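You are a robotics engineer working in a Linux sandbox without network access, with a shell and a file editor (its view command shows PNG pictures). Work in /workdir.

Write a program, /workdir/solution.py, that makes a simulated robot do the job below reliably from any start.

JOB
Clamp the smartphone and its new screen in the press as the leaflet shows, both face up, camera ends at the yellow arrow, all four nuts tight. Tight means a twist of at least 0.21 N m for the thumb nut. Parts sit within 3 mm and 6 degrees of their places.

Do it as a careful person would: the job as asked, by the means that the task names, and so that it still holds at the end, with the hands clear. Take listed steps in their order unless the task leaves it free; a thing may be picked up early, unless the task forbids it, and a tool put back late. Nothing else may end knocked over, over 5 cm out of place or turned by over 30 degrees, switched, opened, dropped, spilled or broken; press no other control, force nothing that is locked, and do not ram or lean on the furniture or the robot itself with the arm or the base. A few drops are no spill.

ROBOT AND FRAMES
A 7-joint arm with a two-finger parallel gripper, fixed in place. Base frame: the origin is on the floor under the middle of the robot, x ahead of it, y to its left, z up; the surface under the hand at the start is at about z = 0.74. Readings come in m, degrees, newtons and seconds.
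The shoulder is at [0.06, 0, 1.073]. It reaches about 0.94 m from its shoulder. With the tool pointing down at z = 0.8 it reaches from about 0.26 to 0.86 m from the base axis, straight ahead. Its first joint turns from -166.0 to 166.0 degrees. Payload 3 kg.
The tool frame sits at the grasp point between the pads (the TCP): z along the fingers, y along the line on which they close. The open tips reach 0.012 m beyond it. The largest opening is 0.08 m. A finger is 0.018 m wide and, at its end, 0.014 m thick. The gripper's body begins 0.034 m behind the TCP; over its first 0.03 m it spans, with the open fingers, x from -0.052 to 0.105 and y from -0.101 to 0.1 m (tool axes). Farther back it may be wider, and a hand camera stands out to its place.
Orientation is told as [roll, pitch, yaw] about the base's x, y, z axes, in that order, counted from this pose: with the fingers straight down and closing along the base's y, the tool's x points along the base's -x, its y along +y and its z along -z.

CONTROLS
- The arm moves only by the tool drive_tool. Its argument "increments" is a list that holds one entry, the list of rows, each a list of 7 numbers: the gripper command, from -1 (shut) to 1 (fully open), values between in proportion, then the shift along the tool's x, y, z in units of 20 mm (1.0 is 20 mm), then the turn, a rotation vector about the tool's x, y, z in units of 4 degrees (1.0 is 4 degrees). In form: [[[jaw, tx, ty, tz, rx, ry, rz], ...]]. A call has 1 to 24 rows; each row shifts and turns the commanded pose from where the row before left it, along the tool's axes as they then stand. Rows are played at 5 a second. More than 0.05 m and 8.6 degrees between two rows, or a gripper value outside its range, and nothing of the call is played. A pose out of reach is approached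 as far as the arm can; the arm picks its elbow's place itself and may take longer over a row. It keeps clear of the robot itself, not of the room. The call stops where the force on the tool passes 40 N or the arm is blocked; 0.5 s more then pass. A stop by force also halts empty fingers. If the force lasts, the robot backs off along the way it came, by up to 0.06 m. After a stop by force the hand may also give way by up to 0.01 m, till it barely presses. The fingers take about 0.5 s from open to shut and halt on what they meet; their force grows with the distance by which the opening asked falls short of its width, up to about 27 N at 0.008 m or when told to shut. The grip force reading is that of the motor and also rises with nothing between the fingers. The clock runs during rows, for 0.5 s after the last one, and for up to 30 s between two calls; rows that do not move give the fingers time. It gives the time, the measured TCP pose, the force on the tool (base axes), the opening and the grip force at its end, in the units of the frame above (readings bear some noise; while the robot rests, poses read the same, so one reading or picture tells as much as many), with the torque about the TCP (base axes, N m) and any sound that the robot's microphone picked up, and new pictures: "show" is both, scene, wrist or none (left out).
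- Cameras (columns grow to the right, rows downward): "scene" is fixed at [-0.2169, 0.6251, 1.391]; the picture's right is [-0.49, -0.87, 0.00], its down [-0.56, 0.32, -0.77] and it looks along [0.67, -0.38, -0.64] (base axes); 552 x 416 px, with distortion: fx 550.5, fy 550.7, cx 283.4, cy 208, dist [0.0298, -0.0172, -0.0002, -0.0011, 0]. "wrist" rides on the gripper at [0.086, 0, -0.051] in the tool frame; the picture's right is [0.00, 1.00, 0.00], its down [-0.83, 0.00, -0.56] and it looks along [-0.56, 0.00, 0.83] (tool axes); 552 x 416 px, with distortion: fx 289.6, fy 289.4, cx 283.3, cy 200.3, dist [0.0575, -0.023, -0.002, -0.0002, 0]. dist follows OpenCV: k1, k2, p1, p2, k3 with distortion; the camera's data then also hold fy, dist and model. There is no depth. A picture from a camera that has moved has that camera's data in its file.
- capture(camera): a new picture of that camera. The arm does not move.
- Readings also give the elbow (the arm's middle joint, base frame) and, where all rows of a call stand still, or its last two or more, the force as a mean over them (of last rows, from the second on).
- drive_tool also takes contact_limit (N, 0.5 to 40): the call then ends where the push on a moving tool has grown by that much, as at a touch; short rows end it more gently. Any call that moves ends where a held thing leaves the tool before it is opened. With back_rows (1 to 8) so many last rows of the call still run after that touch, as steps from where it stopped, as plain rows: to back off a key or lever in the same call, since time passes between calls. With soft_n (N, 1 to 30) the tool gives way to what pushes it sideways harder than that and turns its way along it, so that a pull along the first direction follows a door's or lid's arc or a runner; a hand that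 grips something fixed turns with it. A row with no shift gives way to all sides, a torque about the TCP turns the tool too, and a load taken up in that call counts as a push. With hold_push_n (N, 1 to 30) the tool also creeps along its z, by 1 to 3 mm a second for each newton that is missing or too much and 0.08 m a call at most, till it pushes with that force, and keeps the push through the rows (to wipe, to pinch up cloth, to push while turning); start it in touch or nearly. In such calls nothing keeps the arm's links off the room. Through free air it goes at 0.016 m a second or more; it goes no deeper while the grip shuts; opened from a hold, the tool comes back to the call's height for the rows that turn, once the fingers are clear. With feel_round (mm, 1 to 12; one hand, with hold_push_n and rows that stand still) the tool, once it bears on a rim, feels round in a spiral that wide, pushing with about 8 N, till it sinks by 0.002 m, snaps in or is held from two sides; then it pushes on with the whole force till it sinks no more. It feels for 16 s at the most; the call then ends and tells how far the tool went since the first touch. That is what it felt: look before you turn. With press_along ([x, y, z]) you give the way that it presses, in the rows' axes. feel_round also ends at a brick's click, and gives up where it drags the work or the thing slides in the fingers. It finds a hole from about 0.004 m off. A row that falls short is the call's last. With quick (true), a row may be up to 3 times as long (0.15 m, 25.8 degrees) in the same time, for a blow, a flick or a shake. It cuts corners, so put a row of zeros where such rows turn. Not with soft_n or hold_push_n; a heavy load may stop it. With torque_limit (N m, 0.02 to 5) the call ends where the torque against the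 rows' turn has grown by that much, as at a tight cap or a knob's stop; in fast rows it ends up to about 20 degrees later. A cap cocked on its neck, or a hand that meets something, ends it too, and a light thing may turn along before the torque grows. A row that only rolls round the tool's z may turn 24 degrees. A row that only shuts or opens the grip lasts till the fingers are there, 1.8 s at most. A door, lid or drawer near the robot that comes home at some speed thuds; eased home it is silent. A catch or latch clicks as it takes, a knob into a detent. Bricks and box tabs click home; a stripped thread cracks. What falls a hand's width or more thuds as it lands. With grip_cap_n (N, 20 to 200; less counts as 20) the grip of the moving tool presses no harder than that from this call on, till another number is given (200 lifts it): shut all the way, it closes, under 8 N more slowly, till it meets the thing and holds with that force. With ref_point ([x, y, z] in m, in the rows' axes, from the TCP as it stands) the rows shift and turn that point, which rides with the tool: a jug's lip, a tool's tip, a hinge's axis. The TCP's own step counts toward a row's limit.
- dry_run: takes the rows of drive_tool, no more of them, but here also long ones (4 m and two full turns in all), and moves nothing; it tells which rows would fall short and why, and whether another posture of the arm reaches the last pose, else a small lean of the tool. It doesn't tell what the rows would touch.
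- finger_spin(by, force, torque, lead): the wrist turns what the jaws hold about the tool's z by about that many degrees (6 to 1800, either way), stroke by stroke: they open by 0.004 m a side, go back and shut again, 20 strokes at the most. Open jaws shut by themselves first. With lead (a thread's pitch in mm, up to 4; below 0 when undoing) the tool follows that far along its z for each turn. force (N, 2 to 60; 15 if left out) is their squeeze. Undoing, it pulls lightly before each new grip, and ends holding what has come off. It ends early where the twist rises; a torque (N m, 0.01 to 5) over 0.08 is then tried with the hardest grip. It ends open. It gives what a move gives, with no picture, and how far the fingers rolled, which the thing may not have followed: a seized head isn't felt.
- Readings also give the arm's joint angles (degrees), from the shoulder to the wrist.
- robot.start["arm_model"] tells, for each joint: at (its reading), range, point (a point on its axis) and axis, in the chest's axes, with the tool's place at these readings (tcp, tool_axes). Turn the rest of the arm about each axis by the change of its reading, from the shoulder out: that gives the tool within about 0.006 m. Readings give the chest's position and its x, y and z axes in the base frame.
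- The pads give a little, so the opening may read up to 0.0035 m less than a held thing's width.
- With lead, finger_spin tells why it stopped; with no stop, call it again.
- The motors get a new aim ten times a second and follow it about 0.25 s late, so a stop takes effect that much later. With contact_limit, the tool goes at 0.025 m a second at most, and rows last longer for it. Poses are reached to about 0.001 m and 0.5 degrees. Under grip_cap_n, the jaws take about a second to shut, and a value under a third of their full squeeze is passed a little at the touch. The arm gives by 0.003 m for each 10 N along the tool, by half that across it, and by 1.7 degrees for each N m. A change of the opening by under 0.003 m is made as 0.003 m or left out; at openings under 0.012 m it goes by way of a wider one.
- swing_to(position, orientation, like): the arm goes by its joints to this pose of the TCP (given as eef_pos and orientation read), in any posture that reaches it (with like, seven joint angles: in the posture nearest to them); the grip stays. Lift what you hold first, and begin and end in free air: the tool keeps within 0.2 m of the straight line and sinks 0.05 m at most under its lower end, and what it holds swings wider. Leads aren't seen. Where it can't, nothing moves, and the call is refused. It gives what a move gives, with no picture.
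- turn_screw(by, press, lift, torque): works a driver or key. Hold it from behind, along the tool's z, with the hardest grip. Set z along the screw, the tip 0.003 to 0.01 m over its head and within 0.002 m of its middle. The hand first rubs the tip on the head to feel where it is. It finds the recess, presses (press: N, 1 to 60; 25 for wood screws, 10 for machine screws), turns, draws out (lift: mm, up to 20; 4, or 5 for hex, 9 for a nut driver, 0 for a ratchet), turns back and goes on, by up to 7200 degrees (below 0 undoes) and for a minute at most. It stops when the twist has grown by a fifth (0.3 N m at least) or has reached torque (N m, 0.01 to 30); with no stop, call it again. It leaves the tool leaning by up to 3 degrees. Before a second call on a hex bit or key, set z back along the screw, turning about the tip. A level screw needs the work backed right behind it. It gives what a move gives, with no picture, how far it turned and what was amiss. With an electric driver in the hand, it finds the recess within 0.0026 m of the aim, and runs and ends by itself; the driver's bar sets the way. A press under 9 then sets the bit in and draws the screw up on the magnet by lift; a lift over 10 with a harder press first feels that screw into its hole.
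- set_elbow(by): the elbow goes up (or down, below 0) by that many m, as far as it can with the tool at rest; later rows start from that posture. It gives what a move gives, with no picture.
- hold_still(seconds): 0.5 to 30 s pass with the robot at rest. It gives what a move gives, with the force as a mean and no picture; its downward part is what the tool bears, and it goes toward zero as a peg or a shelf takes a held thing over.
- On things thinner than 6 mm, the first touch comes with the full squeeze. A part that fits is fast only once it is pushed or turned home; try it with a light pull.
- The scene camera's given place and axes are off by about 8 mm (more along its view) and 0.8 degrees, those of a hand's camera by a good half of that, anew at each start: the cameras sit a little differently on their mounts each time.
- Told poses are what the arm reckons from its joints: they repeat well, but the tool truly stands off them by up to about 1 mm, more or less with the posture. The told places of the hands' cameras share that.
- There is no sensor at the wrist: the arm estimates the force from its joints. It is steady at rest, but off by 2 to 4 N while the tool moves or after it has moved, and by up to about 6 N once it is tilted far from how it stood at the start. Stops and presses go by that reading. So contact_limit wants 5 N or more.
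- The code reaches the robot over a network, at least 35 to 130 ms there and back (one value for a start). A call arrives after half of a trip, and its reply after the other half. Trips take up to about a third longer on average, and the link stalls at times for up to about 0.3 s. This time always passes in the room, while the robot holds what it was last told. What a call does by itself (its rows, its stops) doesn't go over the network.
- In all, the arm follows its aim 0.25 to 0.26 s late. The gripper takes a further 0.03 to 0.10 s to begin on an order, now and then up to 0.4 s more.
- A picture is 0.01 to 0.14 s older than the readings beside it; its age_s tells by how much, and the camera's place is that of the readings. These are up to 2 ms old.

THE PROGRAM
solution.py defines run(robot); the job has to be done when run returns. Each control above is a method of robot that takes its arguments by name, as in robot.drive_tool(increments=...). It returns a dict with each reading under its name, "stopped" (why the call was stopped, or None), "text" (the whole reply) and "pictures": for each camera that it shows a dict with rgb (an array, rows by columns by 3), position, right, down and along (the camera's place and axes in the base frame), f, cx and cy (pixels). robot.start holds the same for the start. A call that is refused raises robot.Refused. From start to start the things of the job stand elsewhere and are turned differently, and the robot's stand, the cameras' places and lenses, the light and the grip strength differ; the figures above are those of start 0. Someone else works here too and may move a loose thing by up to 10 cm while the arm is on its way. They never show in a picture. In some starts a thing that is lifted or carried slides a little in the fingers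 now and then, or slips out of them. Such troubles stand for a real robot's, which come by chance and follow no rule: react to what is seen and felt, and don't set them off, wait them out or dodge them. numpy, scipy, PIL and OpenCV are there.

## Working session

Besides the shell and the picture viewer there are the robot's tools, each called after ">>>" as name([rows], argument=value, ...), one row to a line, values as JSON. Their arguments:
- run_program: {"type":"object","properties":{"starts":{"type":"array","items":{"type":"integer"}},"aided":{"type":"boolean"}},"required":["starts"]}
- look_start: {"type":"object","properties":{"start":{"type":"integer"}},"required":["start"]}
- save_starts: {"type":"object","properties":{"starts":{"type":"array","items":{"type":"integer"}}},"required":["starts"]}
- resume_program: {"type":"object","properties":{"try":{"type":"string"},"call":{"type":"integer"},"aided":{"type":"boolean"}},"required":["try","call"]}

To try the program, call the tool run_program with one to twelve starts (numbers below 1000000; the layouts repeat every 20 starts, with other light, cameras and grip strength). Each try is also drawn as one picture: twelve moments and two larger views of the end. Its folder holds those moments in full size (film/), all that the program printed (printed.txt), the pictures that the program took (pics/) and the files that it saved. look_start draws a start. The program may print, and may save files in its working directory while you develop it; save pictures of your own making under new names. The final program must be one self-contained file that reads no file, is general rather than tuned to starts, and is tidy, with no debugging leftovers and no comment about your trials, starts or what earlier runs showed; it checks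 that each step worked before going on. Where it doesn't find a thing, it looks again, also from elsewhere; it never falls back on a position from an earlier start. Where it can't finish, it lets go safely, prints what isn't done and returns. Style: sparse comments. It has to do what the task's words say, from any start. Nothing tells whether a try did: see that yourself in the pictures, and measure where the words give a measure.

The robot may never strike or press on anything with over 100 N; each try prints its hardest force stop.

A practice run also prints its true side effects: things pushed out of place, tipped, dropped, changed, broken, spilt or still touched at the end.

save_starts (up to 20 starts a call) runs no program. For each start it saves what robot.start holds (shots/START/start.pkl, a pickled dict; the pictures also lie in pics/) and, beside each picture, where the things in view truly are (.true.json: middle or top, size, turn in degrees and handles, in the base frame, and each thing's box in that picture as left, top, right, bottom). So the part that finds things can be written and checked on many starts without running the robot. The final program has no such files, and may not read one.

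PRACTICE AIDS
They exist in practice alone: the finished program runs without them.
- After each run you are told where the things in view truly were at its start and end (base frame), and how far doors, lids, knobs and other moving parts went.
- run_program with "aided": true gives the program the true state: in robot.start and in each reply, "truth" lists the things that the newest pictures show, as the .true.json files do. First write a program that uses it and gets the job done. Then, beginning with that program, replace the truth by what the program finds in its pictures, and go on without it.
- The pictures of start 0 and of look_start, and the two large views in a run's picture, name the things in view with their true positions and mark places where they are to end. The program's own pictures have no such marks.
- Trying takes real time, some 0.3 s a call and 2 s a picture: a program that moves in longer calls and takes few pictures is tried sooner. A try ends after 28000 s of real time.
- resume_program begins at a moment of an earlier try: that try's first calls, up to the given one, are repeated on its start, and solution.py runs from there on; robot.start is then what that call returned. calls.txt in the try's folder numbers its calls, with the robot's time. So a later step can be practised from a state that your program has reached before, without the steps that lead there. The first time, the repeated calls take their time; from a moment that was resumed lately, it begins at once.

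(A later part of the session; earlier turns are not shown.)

```bash
cd /workdir && cat src/f_grips.py; cat t70.py; cat x_t3.py; cat build.sh final.sh
```

```text
# ---------------------------------------------------------------- the job, and ways to hold its parts

class Part:
    def __init__(self, kind, T):
        self.kind, self.shape, self.pose = kind, SHAPES[kind], T
        self.name = kind.split(" on ")[0]


class Seat:
    """A part's place in the press (mm). Its guides begin at the height entry; it may come to rest slack too high."""

    def __init__(self, kind, x, y, z, entry, yaw=0, slack=0):
        self.kind, self.shape = kind, SHAPES[kind]
        self.pose, self.depth, self.slack = pose(np.array([x, y, z]) * MM, yaw), entry - z * MM, slack * MM
        self.done = False


def leaflet_steps():
    sheets = zip(SHEETS, (0, 4, 11, 13, 17))
    return ([Seat("fence", -72, 0, 0, PIN_TOP), Seat("fence", 72, 0, 0, PIN_TOP, 180)]
            + [Seat(kind, 0, 0, z, SHAPES["fence"].height) for kind, z in sheets]
            + [Seat("bar", x, 0, 25, STUD_TOP) for x in (-38, 38)]
            + [Seat("washer", x, y, 35, STUD_TOP) for x, y in STUDS]
            + [Seat("nut", x, y, 37, STUD_TOP, slack=8) for x, y in STUDS])


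class Hold:
    """The ways to grip a kind of part, plainest first, as tool poses in its frame.

    In mm: its width, the fingertips' heights over its underside, how far off its middle they may be,
    and how far under its top they have to be at least.
    """

    def __init__(self, width, tips, yaws, span=0, roll=8, pitches=range(-30, 31, 5), gaps=(6, 3.5, 1.5), bite=0.9):
        self.width, self.yaws, self.bite = width * MM, yaws, bite * MM
        alongs = np.linspace(-span, span, 2 * round(span / 6) + 1)
        options = np.meshgrid(yaws, alongs, pitches, np.arange(-roll, roll + 1, 2), gaps, tips)
        yaw, along, pitch, roll, gap, tip = np.reshape(options, (6, -1))
        cost = np.abs(along) / 12 + np.abs(pitch) / 5 + np.abs(roll) / 1.5 + (6 - gap) ** 2 / 5 + (tip - tips[0]) / 3
        height = tip - width / 2 * np.abs(np.sin(np.radians(roll)))
        poses = backed(tool_pose((heading(yaw) * along[:, None] + UP * height[:, None]) * MM, yaw, pitch, roll), TIPS)
        order = np.argsort(cost, kind="stable")
        self.poses, self.costs, self.openings = poses[order], cost[order], (width + 2 * gap[order]) * MM


SHEETS = ("red pad", "phone", "screen", "green pad", "block")
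ROUND, STEEP = range(0, 360, 15), range(-50, 51, 5)
HOLDS = {
    "fence": Hold(19, (5, 12), (90, 270), 18),
    "red pad": Hold(59, (-1,), (0, 180), 48),
    "phone": Hold(59, (0,), (0, 180), 48),
    "screen": Hold(59, (-2,), (0, 180), 48),
    "green pad": Hold(59, (-1,), (0, 180), 48),
    "block": Hold(59, (0,), (0, 180), 48),
    "bar": Hold(22, (1.5,), (90, 270), 54, 14),
    "washer": Hold(18, (-3,), ROUND, 4, 0),
    "nut": Hold(28, (2.5,), ROUND),
    "fence on its ears": Hold(20, (17, 24), (90, 270), 30),
    "fence on its back": Hold(20, (4, 10), (90, 270), 30),
    "bar on its edge": Hold(10, (12,), (90, 270), 48),
    "nut on its head": Hold(28, (1,), ROUND, roll=0, pitches=STEEP, gaps=(5,)),
    "nut on its rim": Hold(28, (9,), (0, 180), 6, pitches=STEEP, bite=16),
}
BY_ITS_ENDS = Hold(76, (10,), (0, 180), roll=0, pitches=STEEP, gaps=(2,))
# By how many degrees about its y axis a fallen part is turned before it is let go.
RIGHTING = {"fence on its ears": -65, "fence on its back": 65, "bar on its edge": 35,
            "nut on its head": 85, "nut on its rim": 75}
RESTS = {**dict.fromkeys((*SHEETS, "washer"), 11 * MM), "nut": 2 * MM}
RAILS = lattice(np.r_[-45:-38, 39:46], range(-25, 26), [-2]) * MM
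SPREAD = 0.03
# A washer finds its stud best when aimed a little towards the hand's camera.
WASHER_LEAD = 0.5 * MM

Grip = namedtuple("Grip", "cost pose width opening bite target")


class Planner:
    """Chooses grips, shoves and ways that are in reach and keep the hand off everything else."""

    RING = np.array([(-180, 0, 0), (-150, -110, 0), (-50, -110, 0), (50, -110, 0), (150, -110, 0),
                     (180, 0, 0), (140, 95, 0), (40, 95, 0), (-40, 95, 0), (-140, 95, 0)]) * MM

    def __init__(self, arm, terrain, press, rests):
        self.arm, self.terrain, self.press, self.rests = arm, terrain, press, rests

    def free(self, poses):
        return (self.arm.spare_reach(poses) > 0) & (self.terrain.clearance(poses, HAND, 3) > 3 * MM)

    def roomy(self, T):
        return self.terrain.clearance(T, np.vstack([HAND, finger_points(0.06)]), 10) > 0.015

    def strain(self, poses):
        twist, bend = self.arm.twist(poses), self.arm.wrist_bend(poses)
        return np.maximum(np.abs(twist) - 90, 0) / 30 + np.maximum(5 - bend, 0) / 3

    def can_place(self, poses, width):
        return self.free(poses) & (self.terrain.clearance(poses, finger_points(width + 0.006), 1) > -0.01)

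    def plan(self, part, seat):
        """A grip that takes a part to its seat; failing a good one, to a place from where that will go better."""
        if part.kind in RIGHTING:
            return self.righting(part, self.spots(part.shape)) or self.relay(part, seat)
        direct = self.direct(part, seat)
        if direct and direct.cost < 8:
            return direct
        relay = self.relay(part, seat)
        return relay if relay and (not direct or relay.cost + 4 < direct.cost) else direct

    def direct(self, part, seat, most=None):
        return self.grip(part, HOLDS[part.kind], part.shape.alike([self.press @ seat.pose]), most)

    def relay(self, part, seat, away=False):
        """A grip that takes a part to rails or a bare spot, where it can be had with a plain one."""
        def handy(places):
            parts = [Part(part.kind, T) for T in part.shape.alike(places)]
            if part.kind in RIGHTING:
                return [p.pose for p in parts if self.righting(p, [p.pose])]
            return [p.pose for p in parts if getattr(self.direct(p, seat, 400), "cost", np.inf) < 10]

        shifts = [] if away else product((-0.014, 0.014), (-0.01, 0, 0.01))
        rests = self.rests + [levelled(part.pose) @ pose([x, y, 0]) for x, y in shifts]
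        rests = [T for T in rests if part.kind in SHEETS and 0 < self.terrain.clearance(T, part.shape.rim, 8) < 0.014
                 and T[2, 3] < self.press[2, 3]]
        return self.grip(part, HOLDS[part.kind], handy(rests) or handy(self.spots(part.shape)))

    def spots(self, shape):
        places = [pose(xyz, yaw_of(self.press) + yaw)
                  for xyz in self.terrain.bare_spots() for yaw in range(0, shape.period or 1, 45)]
        return [T for T in places if self.terrain.clearance(T, shape.rim, 20) > -MM][:12]

    def righting(self, part, spots):
        shape, hold = part.shape, BY_ITS_ENDS if part.name == "fence" else HOLDS[part.kind]
        turned = pose(rot=spin([0, np.radians(RIGHTING[part.kind]), 0]))
        turned[:3, 3] = -apply(turned, middle(shape, np.eye(4))) * [1, 0, 0] - UP * apply(turned, shape.rim)[:, 2].min()
        places = [T @ turned for T in shape.alike(spots)] if shape.period else shape.alike([T @ turned for T in spots])
        grips = (self.grip(part, hold, [raised(T, rise) for T in places]) for rise in np.arange(3) * shape.radius / 4)
        return next(filter(None, grips), None)

    def grip(self, part, hold, targets, most=None):
        """The plainest grip by which a part can be taken where it lies and set down at one of the targets."""
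        best = None
        for first in range(0, most or len(hold.poses), 400) if targets else ():
            if best and best.cost <= hold.costs[first]:
                break
            for opening in np.unique(hold.openings):
                index = first + np.flatnonzero(hold.openings[first:first + 400] == opening)
                grips = [best, *self.grips(part, hold, targets, index, opening)]
                best = min(filter(None, grips), key=lambda g: g.cost, default=None)
        return best

    def grips(self, part, hold, targets, index, opening):
        shape, arm = part.shape, self.arm
        at = part.pose @ hold.poses[index]
        fingers = np.vstack([finger_points(opening), finger_points(hold.width - MM)])
        lift = np.maximum(0, 0.6 * MM - self.terrain.clearance(at, fingers, 1))
        at = raised(at, lift)
        local = inv(part.pose) @ at
        bite = shape.face - (local[:, 2] @ [0, 0, TIPS, 1] + np.abs(local[:, 2, 1]) * hold.width / 2)
        cost = hold.costs[index] + lift / 0.002 + self.strain(at) + np.maximum(0, 3.5 - bite / MM) * 3
        keep = np.flatnonzero(bite > max(hold.bite, min(0.4 * shape.face - MM, 4 * MM)))
        keep = keep[self.free(at[keep])]
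        for back in (0.015, 0.035):
            near = backed(at[keep], back)
            keep = keep[self.free(near) & (self.terrain.clearance(near, fingers, 1) > 0)]
        for target in targets if len(keep) else ():
            to = target @ local[keep]
            total = cost[keep] + self.strain(to) + np.abs(arm.twist(to) - arm.twist(at[keep])) / 200
            total += np.abs(arm.twist(at[keep]) - arm.twist(arm.aim)) / 300 + np.maximum(0, 0.8 + to[:, 2, 2]) * 25
            fine = np.flatnonzero(self.can_place(to, hold.width))
            if len(fine):
                k = fine[total[fine].argmin()]
                yield Grip(total[k], local[keep[k]], hold.width, opening, bite[keep[k]], target)

    @staticmethod
    def touches(part):
        """Tool poses that push a sheet by an edge, or drag another part by its top, with their ways and costs."""
        shape, sheet = part.shape, part.kind in SHEETS
        yaws = (0, 90, 180, 270) if sheet else np.add(HOLDS[part.kind].yaws, 90)
        sides, asides = ((-1, 1), range(-3, 4)) if sheet else (0, (-4, 0, 4) if part.kind == "washer" else 0)
        yaw, pitch, side, aside = np.reshape(np.meshgrid(yaws, range(-40, 41, 5), sides, asides), (4, -1))
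        ways = heading(yaw) * side[:, None]
        tips = ways * ((ways @ shape.rim.T).min(1) - 0.009)[:, None]
        tips += heading(yaw + 90 * sheet) * aside[:, None] * shape.rim.max(0) / 5
        tips[:, 2] = (MM if sheet else shape.face) + 0.009 * np.abs(np.sin(np.radians(pitch)))
        return backed(tool_pose(tips, yaw, pitch), TIPS), ways, np.abs(pitch) / 5 + np.abs(aside)

    def shove(self, part, seat):
        """Tool poses that slide a part to the nearest place where it can be gripped; a sheet stays on its rails."""
        shape, terrain, start, sheet = part.shape, self.terrain, levelled(part.pose), part.kind in SHEETS
        touches, ways, costs = self.touches(part)
        firsts = touches.copy()
        firsts[:, :3, 3] -= 0.005 * ways
        fingers = finger_points(SPREAD * bool(shape.period))
        steps = [(i, j, 0) for i, j in product((-1, 0, 1), repeat=2)] + [(0, 0, -1), (0, 0, 1)] * bool(shape.period)
        queue, seen = [(0, (0, 0, 0), [], costs)], {(0, 0, 0)}
        while queue and len(seen) < 4000:
            length, node, path, costs = heappop(queue)
            T = start @ pose(np.r_[node[:2], 0] * (0.002 if sheet else 0.01), 10 * node[2])
            rim = apply(T, shape.rim)
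            if path and not ((terrain.under(rim, 2) < T[2, 3] + 2.5 * MM) & terrain.top[terrain.cells(rim)]).all():
                continue
            poses = T @ (touches if path else firsts)
            costs = np.where(self.free(poses) & (terrain.clearance(poses, fingers, 1) > -0.5 * MM), costs, np.inf)
            if costs.min() == np.inf or (sheet and length > 8):
                continue
            ends = (nudged(T, share * offset(T, path[-1])) for share in (0, -0.3, 0.3))
            if path and all(self.can_take(Part(part.kind, end), seat) for end in ends):
                k = (costs + self.strain(poses)).argmin()
                return np.array([start @ firsts[k], *((path + [T])[1:14] @ touches[k])])
            for step in steps:
                after, fits = tuple(np.add(node, step)), ~ways.any(1) | (norm(ways - step) < 0.1)
                if after not in seen and fits.any():
                    seen.add(after)
                    heappush(queue, (length + norm(step), after, path + [T], np.where(fits, costs, np.inf)))
        return None

    def sweep(self, point, wanted):
        """Tool poses that brush the shut fingers through a point, heading about as wanted if there is room."""
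        options = np.meshgrid(range(0, 360, 15), range(0, 360, 90), range(-30, 31, 10), (0, -0.008, 0.008))
        angle, yaw, pitch, aside = np.reshape(options, (4, -1))
        tips = point + heading(angle + 90) * aside[:, None] + np.outer(0.009 * np.abs(np.sin(np.radians(pitch))), UP)
        paths = np.array([backed(tool_pose(tips - back * heading(angle), angle + yaw, pitch), TIPS)
                          for back in (0.028, 0.014, 0)])
        fine = (self.free(paths) & (self.terrain.clearance(paths, finger_points(0), 1) > 0)).all(0)
        landing = self.terrain.under(point + 0.014 * heading(angle), 6) - self.terrain.level
        cost = np.abs(wrap(angle - wanted, 180)) / 30 + np.abs(pitch) / 10 + (np.abs(aside) + landing) / 0.004
        return paths[:, np.where(fine, cost + self.strain(paths[0]), np.inf).argmin()] if fine.any() else None

    def can_take(self, part, seat):
        if part.kind in SHEETS:
            grip = self.plan(part, seat)
            return grip and grip.bite > 2.2 * MM
        if part.kind in RIGHTING:
            return self.grip(part, HOLDS[part.kind], [part.pose], 800)
        return self.direct(part, seat, 800)

    def way(self, goal, load, headroom):
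        """Legs to goal that clear everything. A load is taken by the way that keeps it lowest, lest it fall."""
        start = self.arm.aim
        ring = list(apply(self.press, self.RING))
        pairs = list(zip(ring, ring[1:] + ring[:1]))
        ring.sort(key=lambda p: norm(p - start[:3, 3]) + norm(p - goal[:3, 3]))
        best = None
        for vias in [[], [(start[:3, 3] + goal[:3, 3]) / 2], *([p] for p in ring), *pairs, *(p[::-1] for p in pairs)]:
            corners = np.array([start[:3, 3], *vias, goal[:3, 3]])
            run = np.r_[0, np.cumsum(norm(np.diff(corners[:, :2], axis=0)) + 1e-6)]
            plans = [(corners, run / run[-1])]
            if vias:
                plans += [(corners, np.minimum(run / run[-2], 1)),
                          (np.insert(corners, 1, corners[1], 0), np.r_[0, 0, np.ones(len(vias) + 1)])]
            for corners, shares in plans:
                cost, poses = self.traverse(start, goal, corners, shares, load, headroom)
                if not best or cost < best[0]:
                    best = cost, poses
            if load is None and best[1][:, 2, 3].max() < max(start[2, 3], goal[2, 3]) + 0.08 and best[0] < 1e4:
                break
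        return best[1][0], best[1], goal

    def traverse(self, start, goal, corners, shares, load, headroom):
        """Close poses through corners, with these shares of the turn done at them, just over the terrain."""
        turn = strides(self.arm.between(start, goal, np.linspace(0, 1, 9)))[1].sum()
        steps = np.maximum(norm(np.diff(corners[:, :2], axis=0)) / 0.005, np.diff(shares) * turn / 1.4)
        marks = np.r_[0, np.cumsum(np.ceil(steps + 1e-6))]
        index = np.arange(marks[-1] + 1)
        poses = self.arm.between(start, goal, np.interp(index, marks, shares))
        poses[:, :3, 3] = np.transpose([np.interp(index, marks, axis) for axis in corners.T]) * [1, 1, 0]
        widest = max(self.arm.opening, (self.arm.jaw + 1) * 0.04)
        low = np.vstack([finger_points(widest), lattice([-0.006, 0.006], np.linspace(-0.4, 0.4, 5) * widest, [TIPS])])
        if load is not None:
            low = np.vstack([low, *(load + share * (load.mean(0) - load) for share in (0, 0.25, 0.5, 0.8))])
        hand, ends = self.terrain.clearance(poses, HAND, 3), [0, 1, -2, -1]
        hand[ends] = self.terrain.clearance(poses[ends], HAND, 0)
        need = headroom - np.minimum(hand, self.terrain.clearance(poses, low, 6))
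        need = np.maximum(need, self.terrain.level + 0.013 + headroom - (low @ poses[:, 2, :3].T).min(0))
        if load is None:
            need = np.maximum(need, np.linspace(start[2, 3], goal[2, 3], len(index)))
        need[[0, -1]] = np.maximum(need[[0, -1]], [start[2, 3], goal[2, 3]])
        poses[:, 2, 3] = (need - 0.008 * np.maximum(np.abs(index - index[:, None]) - 2, 0)).max(1)
        cost = len(index) + np.abs(np.diff(np.r_[start[2, 3], poses[:, 2, 3], goal[2, 3]])).sum() / 0.005
        if load is not None:
            points = load @ np.swapaxes(poses[:, :3, :3], 1, 2) + poses[:, None, :3, 3]
            heights = np.array([points[..., 2].min(1), self.terrain.under(points, 6).max(1)]) - self.terrain.level
            cost += ((heights / [[0.04], [0.025]]) ** 2).sum()
        return cost + 1e4 * (self.arm.spare_reach(poses).min() < -0.002), poses
from off import *
import json
R='runs/061_start188/pics/'
def pic(i):
    p=json.load(open(R+f'{i:03d}_wrist.json')); p['rgb']=cv2.imread(R+f'{i:03d}_wrist.png')[...,::-1]; return p
L,F=pickle.load(open('runs/053_start166/log.pkl','rb'))
s=L[0][2]; told_mount=inv(read_pose(s))@View(dict(s['pictures']['wrist'],rgb=np.zeros((4,4,3)))).told
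mount=np.eye(4); tint=1.
def view(i,op=.08):
    p=pic(i); t=View(p).told; v=View(p,mount,t@inv(told_mount),op,tint); v.call=i; return v
P=pose([.4825,.391,.756],-45)
fits=[Fit(PRESS,P,[view(i)],sigmas(6,6,1,1),reach=12) for i in (6,8,11,13,16,19)]
mount,P=calibrate([f for f in fits if f.good],P); print(offset(mount,np.eye(4))*1e3,P[:3,3],yaw_of(P))
g=np.median(np.vstack([f.views[0].colours(apply(f.pose,PRESS.patches['grey'])) for f in fits]),0); tint=g/g[1]/PLATE_COLOUR; print(tint)
def bench(done=2):
    J=Job.__new__(Job); J.arm=FakeArm(); J.seats=leaflet_steps(); J.press=P; J.planner=None; J.loose=[];J.bumps=[];J.ghosts=[];J.released=np.eye(4); J.rests=[]; J.views=[]
    for x in J.seats[:done]: x.done=True
    return J
if __name__=='__main__':
  dev.log=lambda *a:print(*a) if a[1]=='red pad' or a[0]=='look' else None
  for ids,op,nxt in (((101,103,105,107,110,113),.027,115),((119,121,123,125,128,131),.071,133)):
    J=bench(); it=iter(ids); J.look_over=J.look_from=lambda *a,**k:view(next(it),op)
    print(J.survey('red pad'))
    part,g=J.choose(J.seats[2]); print(part.pose[:3,3],g and (g.cost,g.pose[:3,3]))
    v=view(nxt,.071); print('tool',v.tool[:3,3]); bl=J.blockers(part.pose[:3,3],J.others(part)); print('spot',J.spot(part,v,bl))
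    print([best_fit(part.shape,T,v,bl,sigmas(6,4,2,3),9) for T in [part.pose,pose([.376,.601,.751],-41)]])


def dev_main(robot):
    J = Job(robot); arm = J.arm; arm.set_jaw(arm.opening); J.release_yaw = tool_yaw(arm.pose) + _SKEW
    J.press = pose([.5168, .4258, .7557], -45.02); arm.mount = nudged(np.eye(4), np.array([-1.909, 2.189, -2.264, -10.223, -5.45, -2.956]) * 1e-3)
    for s in J.seats[:12]: s.done = True
    seat = J.seats[12]
    sq, lg = Arm.squeeze, Job.let_go
    def squeeze(s, w): sq(s, w); print("squeezed", s.opening, s.reply["grasp_force"], truth(J, "washer", s.pose))
    def let_go(s, r): T = s.arm.pose; lg(s, r); print("let go", truth(J, "washer", T))
    Arm.squeeze, Job.let_go = squeeze, let_go
    sv = Job.survey; Job.survey = lambda s, n=None, e=0: e == 0 and sv(s, n, e); Job.topple = lambda *a: False
    print(J.recover("washer")); J.install(seat); print("installed", truth(J, "washer", J.press @ seat.pose))
#!/bin/bash
# build.sh [extra files]: concatenates the sources
cd /workdir; cat src/[a-y]_*.py "$@" > solution.py; python3 -m py_compile solution.py
#!/bin/bash
cd /workdir; cat src/[a-y]_*.py | grep -v "# DEV$" > solution.py; python3 -m py_compile solution.py
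```

View /workdir/runs/063_start203/film.png

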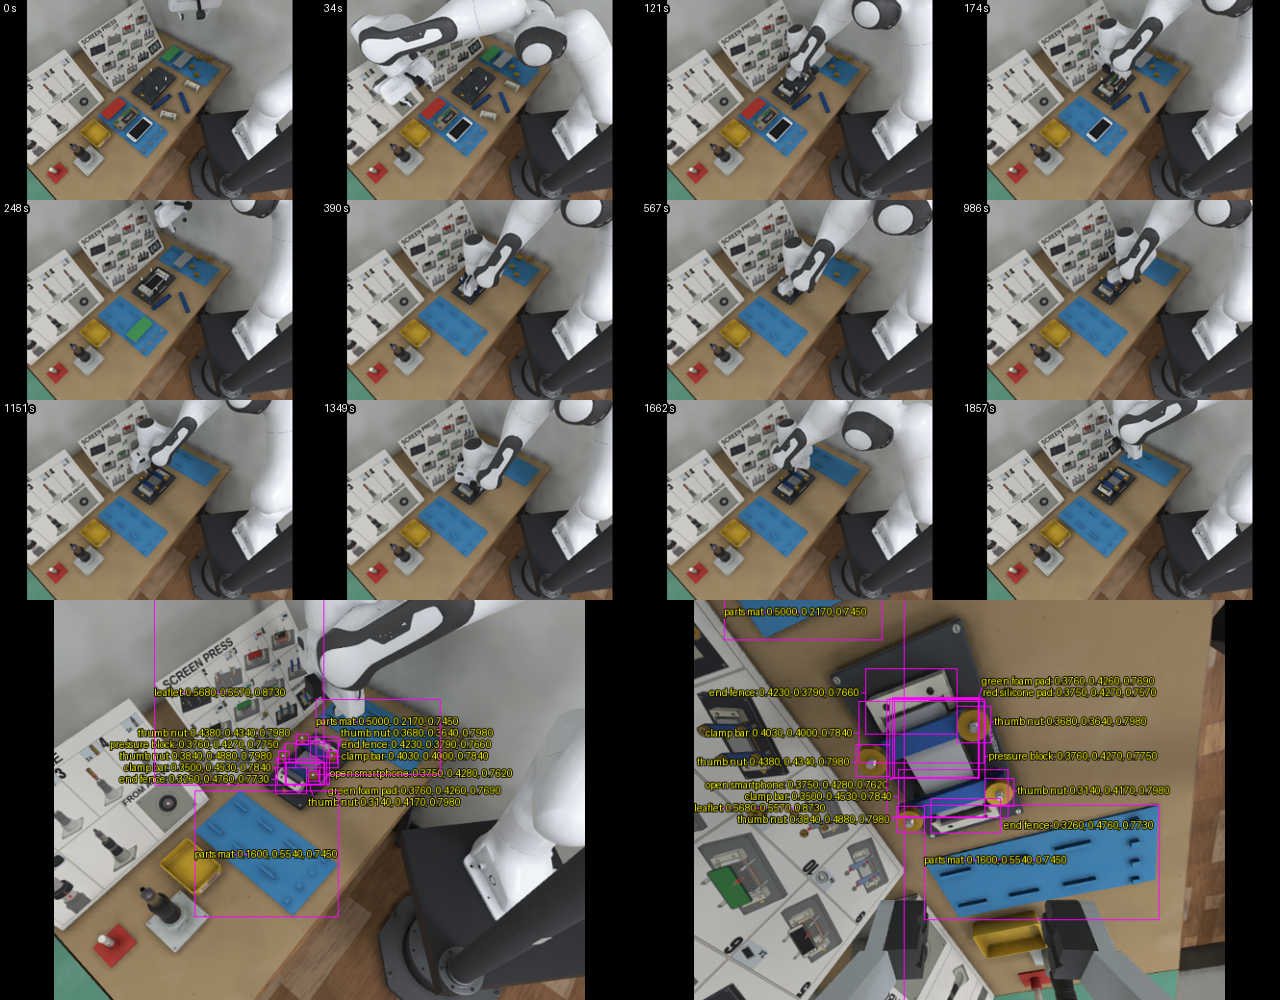

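```bash
cd /workdir && cat mont.py; cat x_peek.py; cat x_state.py; sed -n 30,260p runs/063_start203/calls.txt | cut -c1-110 | awk '{printf "%s | ", $0} NR%4==0{print ""}' | head -70
```

```text
import sys, cv2, numpy as np
def mont(files, out, cols, scale=1.0, label=True):
    ims=[]
    for f in files:
        im=cv2.imread(f) if isinstance(f,str) else f
        if scale!=1: im=cv2.resize(im,None,fx=scale,fy=scale,interpolation=cv2.INTER_CUBIC if scale>1 else cv2.INTER_AREA)
        if label and isinstance(f,str): cv2.putText(im,f[-34:],(3,12),0,0.4,(0,255,255),1)
        ims.append(im)
    h=max(i.shape[0] for i in ims); w=max(i.shape[1] for i in ims)
    ims=[cv2.copyMakeBorder(i,0,h-i.shape[0],0,w-i.shape[1],cv2.BORDER_CONSTANT) for i in ims]
    while len(ims)%cols: ims.append(np.zeros_like(ims[0]))
    cv2.imwrite(out,np.vstack([np.hstack(ims[i:i+cols]) for i in range(0,len(ims),cols)]))
if __name__=='__main__':
    mont(sys.argv[4:],sys.argv[1],int(sys.argv[2]),float(sys.argv[3]))


def dev_main(robot):
    J = resumed(robot, 17)
    J.survey()
    arm = J.arm
    def yaws():
        arm.go(raised(arm.aim, 0.1))
        J.look_over(0, 0, 90, 0, 0.25)
        ts = sorted([t for t in robot.capture(camera="wrist")["truth"] if "nut" in t["name"]], key=lambda t: t["centre"][0])
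        log("yaws", [t["yaw"] for t in ts])
    nuts = [s for s in J.seats if s.kind == "nut"]
    yaws()
    for step, quick, n in ((8, False, 12), (23.5, False, 8), (23.5, False, 8), (25, True, 8)):
        for seat in nuts:
            J.reach_nut(seat)
            arm.open_to(0)
            ok = arm.play([arm.aim @ pose(yaw=step * (k + 1)) for k in range(n)], **(dict(quick=True) if quick else {}))
            log("stroke", step, ok, arm.stopped, arm.opening)
            arm.open_to(0.04)
        yaws()


_STATE = np.array([[0.7081101329908666, 0.7061020036479553, 0.0, 0.5176408506768022], [-0.7061020036479553, 0.7081101329908666, -0.0, 0.5669183258357685], [-0.0, 0.0, 1.0, 0.7562345249781299], [0.0, 0.0, 0.0, 1.0]]), np.array([[0.9998971460270869, -0.011236022514839931, -0.008913426105258226, -0.0024313160011220636], [0.011231867952893933, 0.9999367874325819, -0.000516024512063906, -9.348095593353367e-05], [0.008918660727744917, 0.00041585701187072505, 0.9999601414825341, -0.005795899365678592], [0.0, 0.0, 0.0, 1.0]]), np.array([0.981, 1.0, 0.983])
_RESTS = [[[0.7367170041657771, 0.6761975785889518, 0.0022114437459320223, 0.37320732093288883], [-0.6761974620304703, 0.736719864116929, -0.0009133231007038915, 0.7633470048766929], [-0.002246801405170596, -0.0008225119898364182, 0.9999971376746399, 0.7511856781381754], [0.0, 0.0, 0.0, 1.0]], [[0.7363526894192111, 0.6765925341822436, 0.0026943410963842043, 0.3130931739510472], [-0.6765947806130603, 0.73635554733277, -0.00010372762504051685, 0.6980255748025643], [-0.002054174349420038, -0.0017465970073391763, 0.9999963648767105, 0.7510303820271513], [0.0, 0.0, 0.0, 1.0]], [[0.7366117265605597, 0.6763115316154779, 0.0024241487990553077, 0.2529506160830167], [-0.6763155691807511, 0.7366100753155858, 0.001687550675875828, 0.6326284974491255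], [-0.0006443424471679965, -0.0028825591918272553, 0.9999956378281443, 0.7516694296062307], [0.0, 0.0, 0.0, 1.0]], [[0.7006977052949915, 0.7134540314513756, 0.002463899371546992, 0.7577954155650238], [-0.7134582796467818, 0.7006930615458766, 0.002552783759114156, 0.424612339882331], [9.485667037337046e-05, -0.003546619128972316, 0.9999937062276776, 0.7508610665505953], [0.0, 0.0, 0.0, 1.0]], [[0.700636267045704, 0.7135179423935092, 0.0009834545202188393, 0.6942173526442803], [-0.7135185440813209, 0.7006348903829072, 0.0014274558499564863, 0.3623453345343577], [0.00032947281094842997, -0.0017018403755228021, 0.9999984975923729, 0.7513951367796315], [0.0, 0.0, 0.0, 1.0]]]
_REL = np.array([[0.7084313739228915, 0.705779625991402, 0.0003285987872247632, 0.6139470035488195], [-0.7057772324310378, 0.7084300495768406, -0.0023158235125027506, 0.422416640137566], [-0.001867250307640817, 0.001408684490097567, 0.9999972644884065, 0.7720401508304571], [0.0, 0.0, 0.0, 1.0]])
_DONE, _COUNT = 14, 3
30 70.9 s capture | 31 72.3 s drive_tool | 32 73.1 s drive_tool | 33 73.8 s drive_tool | 
34 74.6 s drive_tool | 35 76.1 s drive_tool | 36 77.7 s drive_tool | 37 77.7 s capture | 
38 83.8 s drive_tool | 39 85.7 s drive_tool | 40 85.8 s capture | 41 86.6 s drive_tool | 
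42 87.3 s drive_tool | 43 89.3 s drive_tool | 44 90.9 s drive_tool | 45 92.0 s drive_tool | 
46 92.1 s capture | 47 93.6 s set_elbow | 48 99.4 s drive_tool | 49 101.3 s drive_tool | 
50 101.4 s capture | 51 104.3 s drive_tool | 52 104.3 s capture | 53 105.7 s drive_tool | 
54 106.5 s drive_tool | 55 108.0 s drive_tool | 56 109.6 s drive_tool | 57 109.9 s capture | 
58 114.1 s drive_tool | 59 114.2 s capture | 60 115.0 s drive_tool | 61 115.7 s drive_tool | 
62 116.5 s drive_tool | 63 117.3 s drive_tool | 64 119.2 s drive_tool | 65 120.8 s drive_tool | 
66 121.9 s drive_tool | 67 122.0 s capture | 68 126.6 s drive_tool | 69 126.7 s capture | 
70 128.8 s drive_tool | 71 128.9 s capture | 72 129.8 s drive_tool | 73 130.5 s drive_tool | 
74 131.3 s drive_tool | 75 132.1 s drive_tool | 76 132.8 s drive_tool | 77 134.3 s drive_tool | 
78 135.9 s drive_tool | 79 135.9 s capture | 80 140.9 s drive_tool | 81 141.0 s capture | 
82 141.8 s drive_tool | 83 142.5 s drive_tool | 84 143.3 s drive_tool | 85 144.1 s drive_tool | 
86 144.8 s drive_tool | 87 146.8 s drive_tool | 88 148.4 s drive_tool | 89 149.7 s drive_tool | 
90 149.9 s capture | 91 153.3 s drive_tool | 92 153.4 s capture | 93 154.7 s set_elbow | 
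94 156.7 s drive_tool | 95 156.8 s capture | 96 157.7 s drive_tool | 97 159.2 s drive_tool | 
98 160.7 s drive_tool | 99 160.8 s capture | 100 165.6 s drive_tool | 101 165.6 s capture | 
102 166.4 s drive_tool | 103 167.2 s drive_tool | 104 167.9 s drive_tool | 105 168.7 s drive_tool | 
106 169.5 s drive_tool | 107 171.2 s drive_tool | 108 172.8 s drive_tool | 109 174.2 s drive_tool | 
110 174.3 s capture | 111 177.7 s drive_tool | 112 177.7 s capture | 113 179.3 s set_elbow | 
114 181.3 s drive_tool | 115 181.4 s capture | 116 182.4 s drive_tool | 117 183.2 s drive_tool | 
118 184.0 s drive_tool | 119 185.5 s drive_tool | 120 187.0 s drive_tool | 121 187.1 s capture | 
122 192.2 s drive_tool | 123 192.3 s capture | 124 193.1 s drive_tool | 125 193.9 s drive_tool | 
126 195.2 s drive_tool | 127 196.8 s drive_tool | 128 198.0 s drive_tool | 129 198.1 s capture | 
130 200.1 s set_elbow | 131 205.5 s drive_tool | 132 207.7 s drive_tool | 133 207.7 s capture | 
134 209.9 s drive_tool | 135 209.9 s capture | 136 211.8 s drive_tool | 137 212.6 s drive_tool | 
138 214.1 s drive_tool | 139 215.6 s drive_tool | 140 215.7 s capture | 141 222.0 s drive_tool | 
142 224.8 s drive_tool | 143 224.9 s capture | 144 226.7 s drive_tool | 145 228.2 s drive_tool | 
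146 229.4 s drive_tool | 147 230.4 s set_elbow | 148 234.9 s drive_tool | 149 235.0 s capture | 
150 237.3 s drive_tool | 151 237.4 s capture | 152 239.0 s drive_tool | 153 241.7 s drive_tool | 
154 241.8 s capture | 155 244.8 s drive_tool | 156 244.9 s capture | 157 248.0 s drive_tool | 
158 248.1 s capture | 159 257.7 s drive_tool | 160 257.8 s capture | 161 267.0 s drive_tool | 
162 267.1 s capture | 163 269.2 s drive_tool | 164 269.3 s capture | 165 270.2 s drive_tool | 
166 271.0 s drive_tool | 167 272.5 s drive_tool | 168 274.0 s drive_tool | 169 274.1 s capture | 
170 279.4 s drive_tool | 171 279.4 s capture | 172 280.2 s drive_tool | 173 281.0 s drive_tool | 
174 281.8 s drive_tool | 175 282.5 s drive_tool | 176 283.3 s drive_tool | 177 284.6 s drive_tool | 
178 285.8 s drive_tool | 179 287.4 s drive_tool | 180 288.6 s drive_tool | 181 288.7 s capture | 
182 292.0 s drive_tool | 183 292.1 s capture | 184 294.2 s drive_tool | 185 294.3 s capture | 
186 295.2 s drive_tool | 187 296.0 s drive_tool | 188 296.8 s drive_tool | 189 298.3 s drive_tool | 
190 300.2 s drive_tool | 191 300.3 s capture | 192 304.8 s drive_tool | 193 304.9 s capture | 
194 305.7 s drive_tool | 195 306.5 s drive_tool | 196 307.2 s drive_tool | 197 308.0 s drive_tool | 
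198 308.9 s drive_tool | 199 310.0 s drive_tool | 200 311.6 s drive_tool | 201 312.9 s drive_tool | 
202 313.0 s capture | 203 318.8 s drive_tool | 204 318.9 s capture | 205 321.4 s drive_tool | 
206 321.4 s capture | 207 322.8 s drive_tool | 208 323.6 s drive_tool | 209 325.1 s drive_tool | 
210 326.7 s drive_tool | 211 326.7 s capture | 212 332.6 s drive_tool | 213 333.8 s drive_tool | 
214 333.8 s capture | 215 335.1 s drive_tool | 216 335.9 s drive_tool | 217 336.7 s drive_tool | 
218 339.2 s drive_tool | 219 340.8 s drive_tool | 220 342.2 s drive_tool | 221 342.3 s capture | 
222 346.6 s drive_tool | 223 346.7 s capture | 224 349.2 s drive_tool | 225 349.2 s capture | 
226 350.6 s drive_tool | 227 351.4 s drive_tool | 228 352.9 s drive_tool | 229 354.4 s drive_tool | 
230 354.5 s capture | 231 360.3 s drive_tool | 232 360.4 s capture | 233 361.2 s drive_tool | 
234 362.0 s drive_tool | 235 362.7 s drive_tool | 236 363.5 s drive_tool | 237 364.3 s drive_tool | 
238 366.8 s drive_tool | 239 368.4 s drive_tool | 240 369.8 s drive_tool | 241 369.9 s capture | 
242 374.6 s drive_tool | 243 374.7 s capture | 244 376.8 s drive_tool | 245 376.8 s capture | 
246 378.4 s drive_tool | 247 379.1 s drive_tool | 248 379.9 s drive_tool | 249 381.4 s drive_tool | 
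250 383.0 s drive_tool | 251 383.1 s capture | 252 388.0 s drive_tool | 253 388.0 s capture | 
254 388.8 s drive_tool | 255 389.6 s drive_tool | 256 390.4 s drive_tool | 257 391.1 s drive_tool | 
258 391.9 s drive_tool | 259 393.9 s drive_tool | 260 395.4 s drive_tool | 
```

```bash
cd /workdir && P=runs/063_start203/pics; python3 mont.py v/a.png 4 0.7 $(for i in 036 044 048 071 080 096 106 119 128 143 150 197 208 221 231 255; do echo $P/${i}_wrist.png; done)
```

```text
(no output)
```

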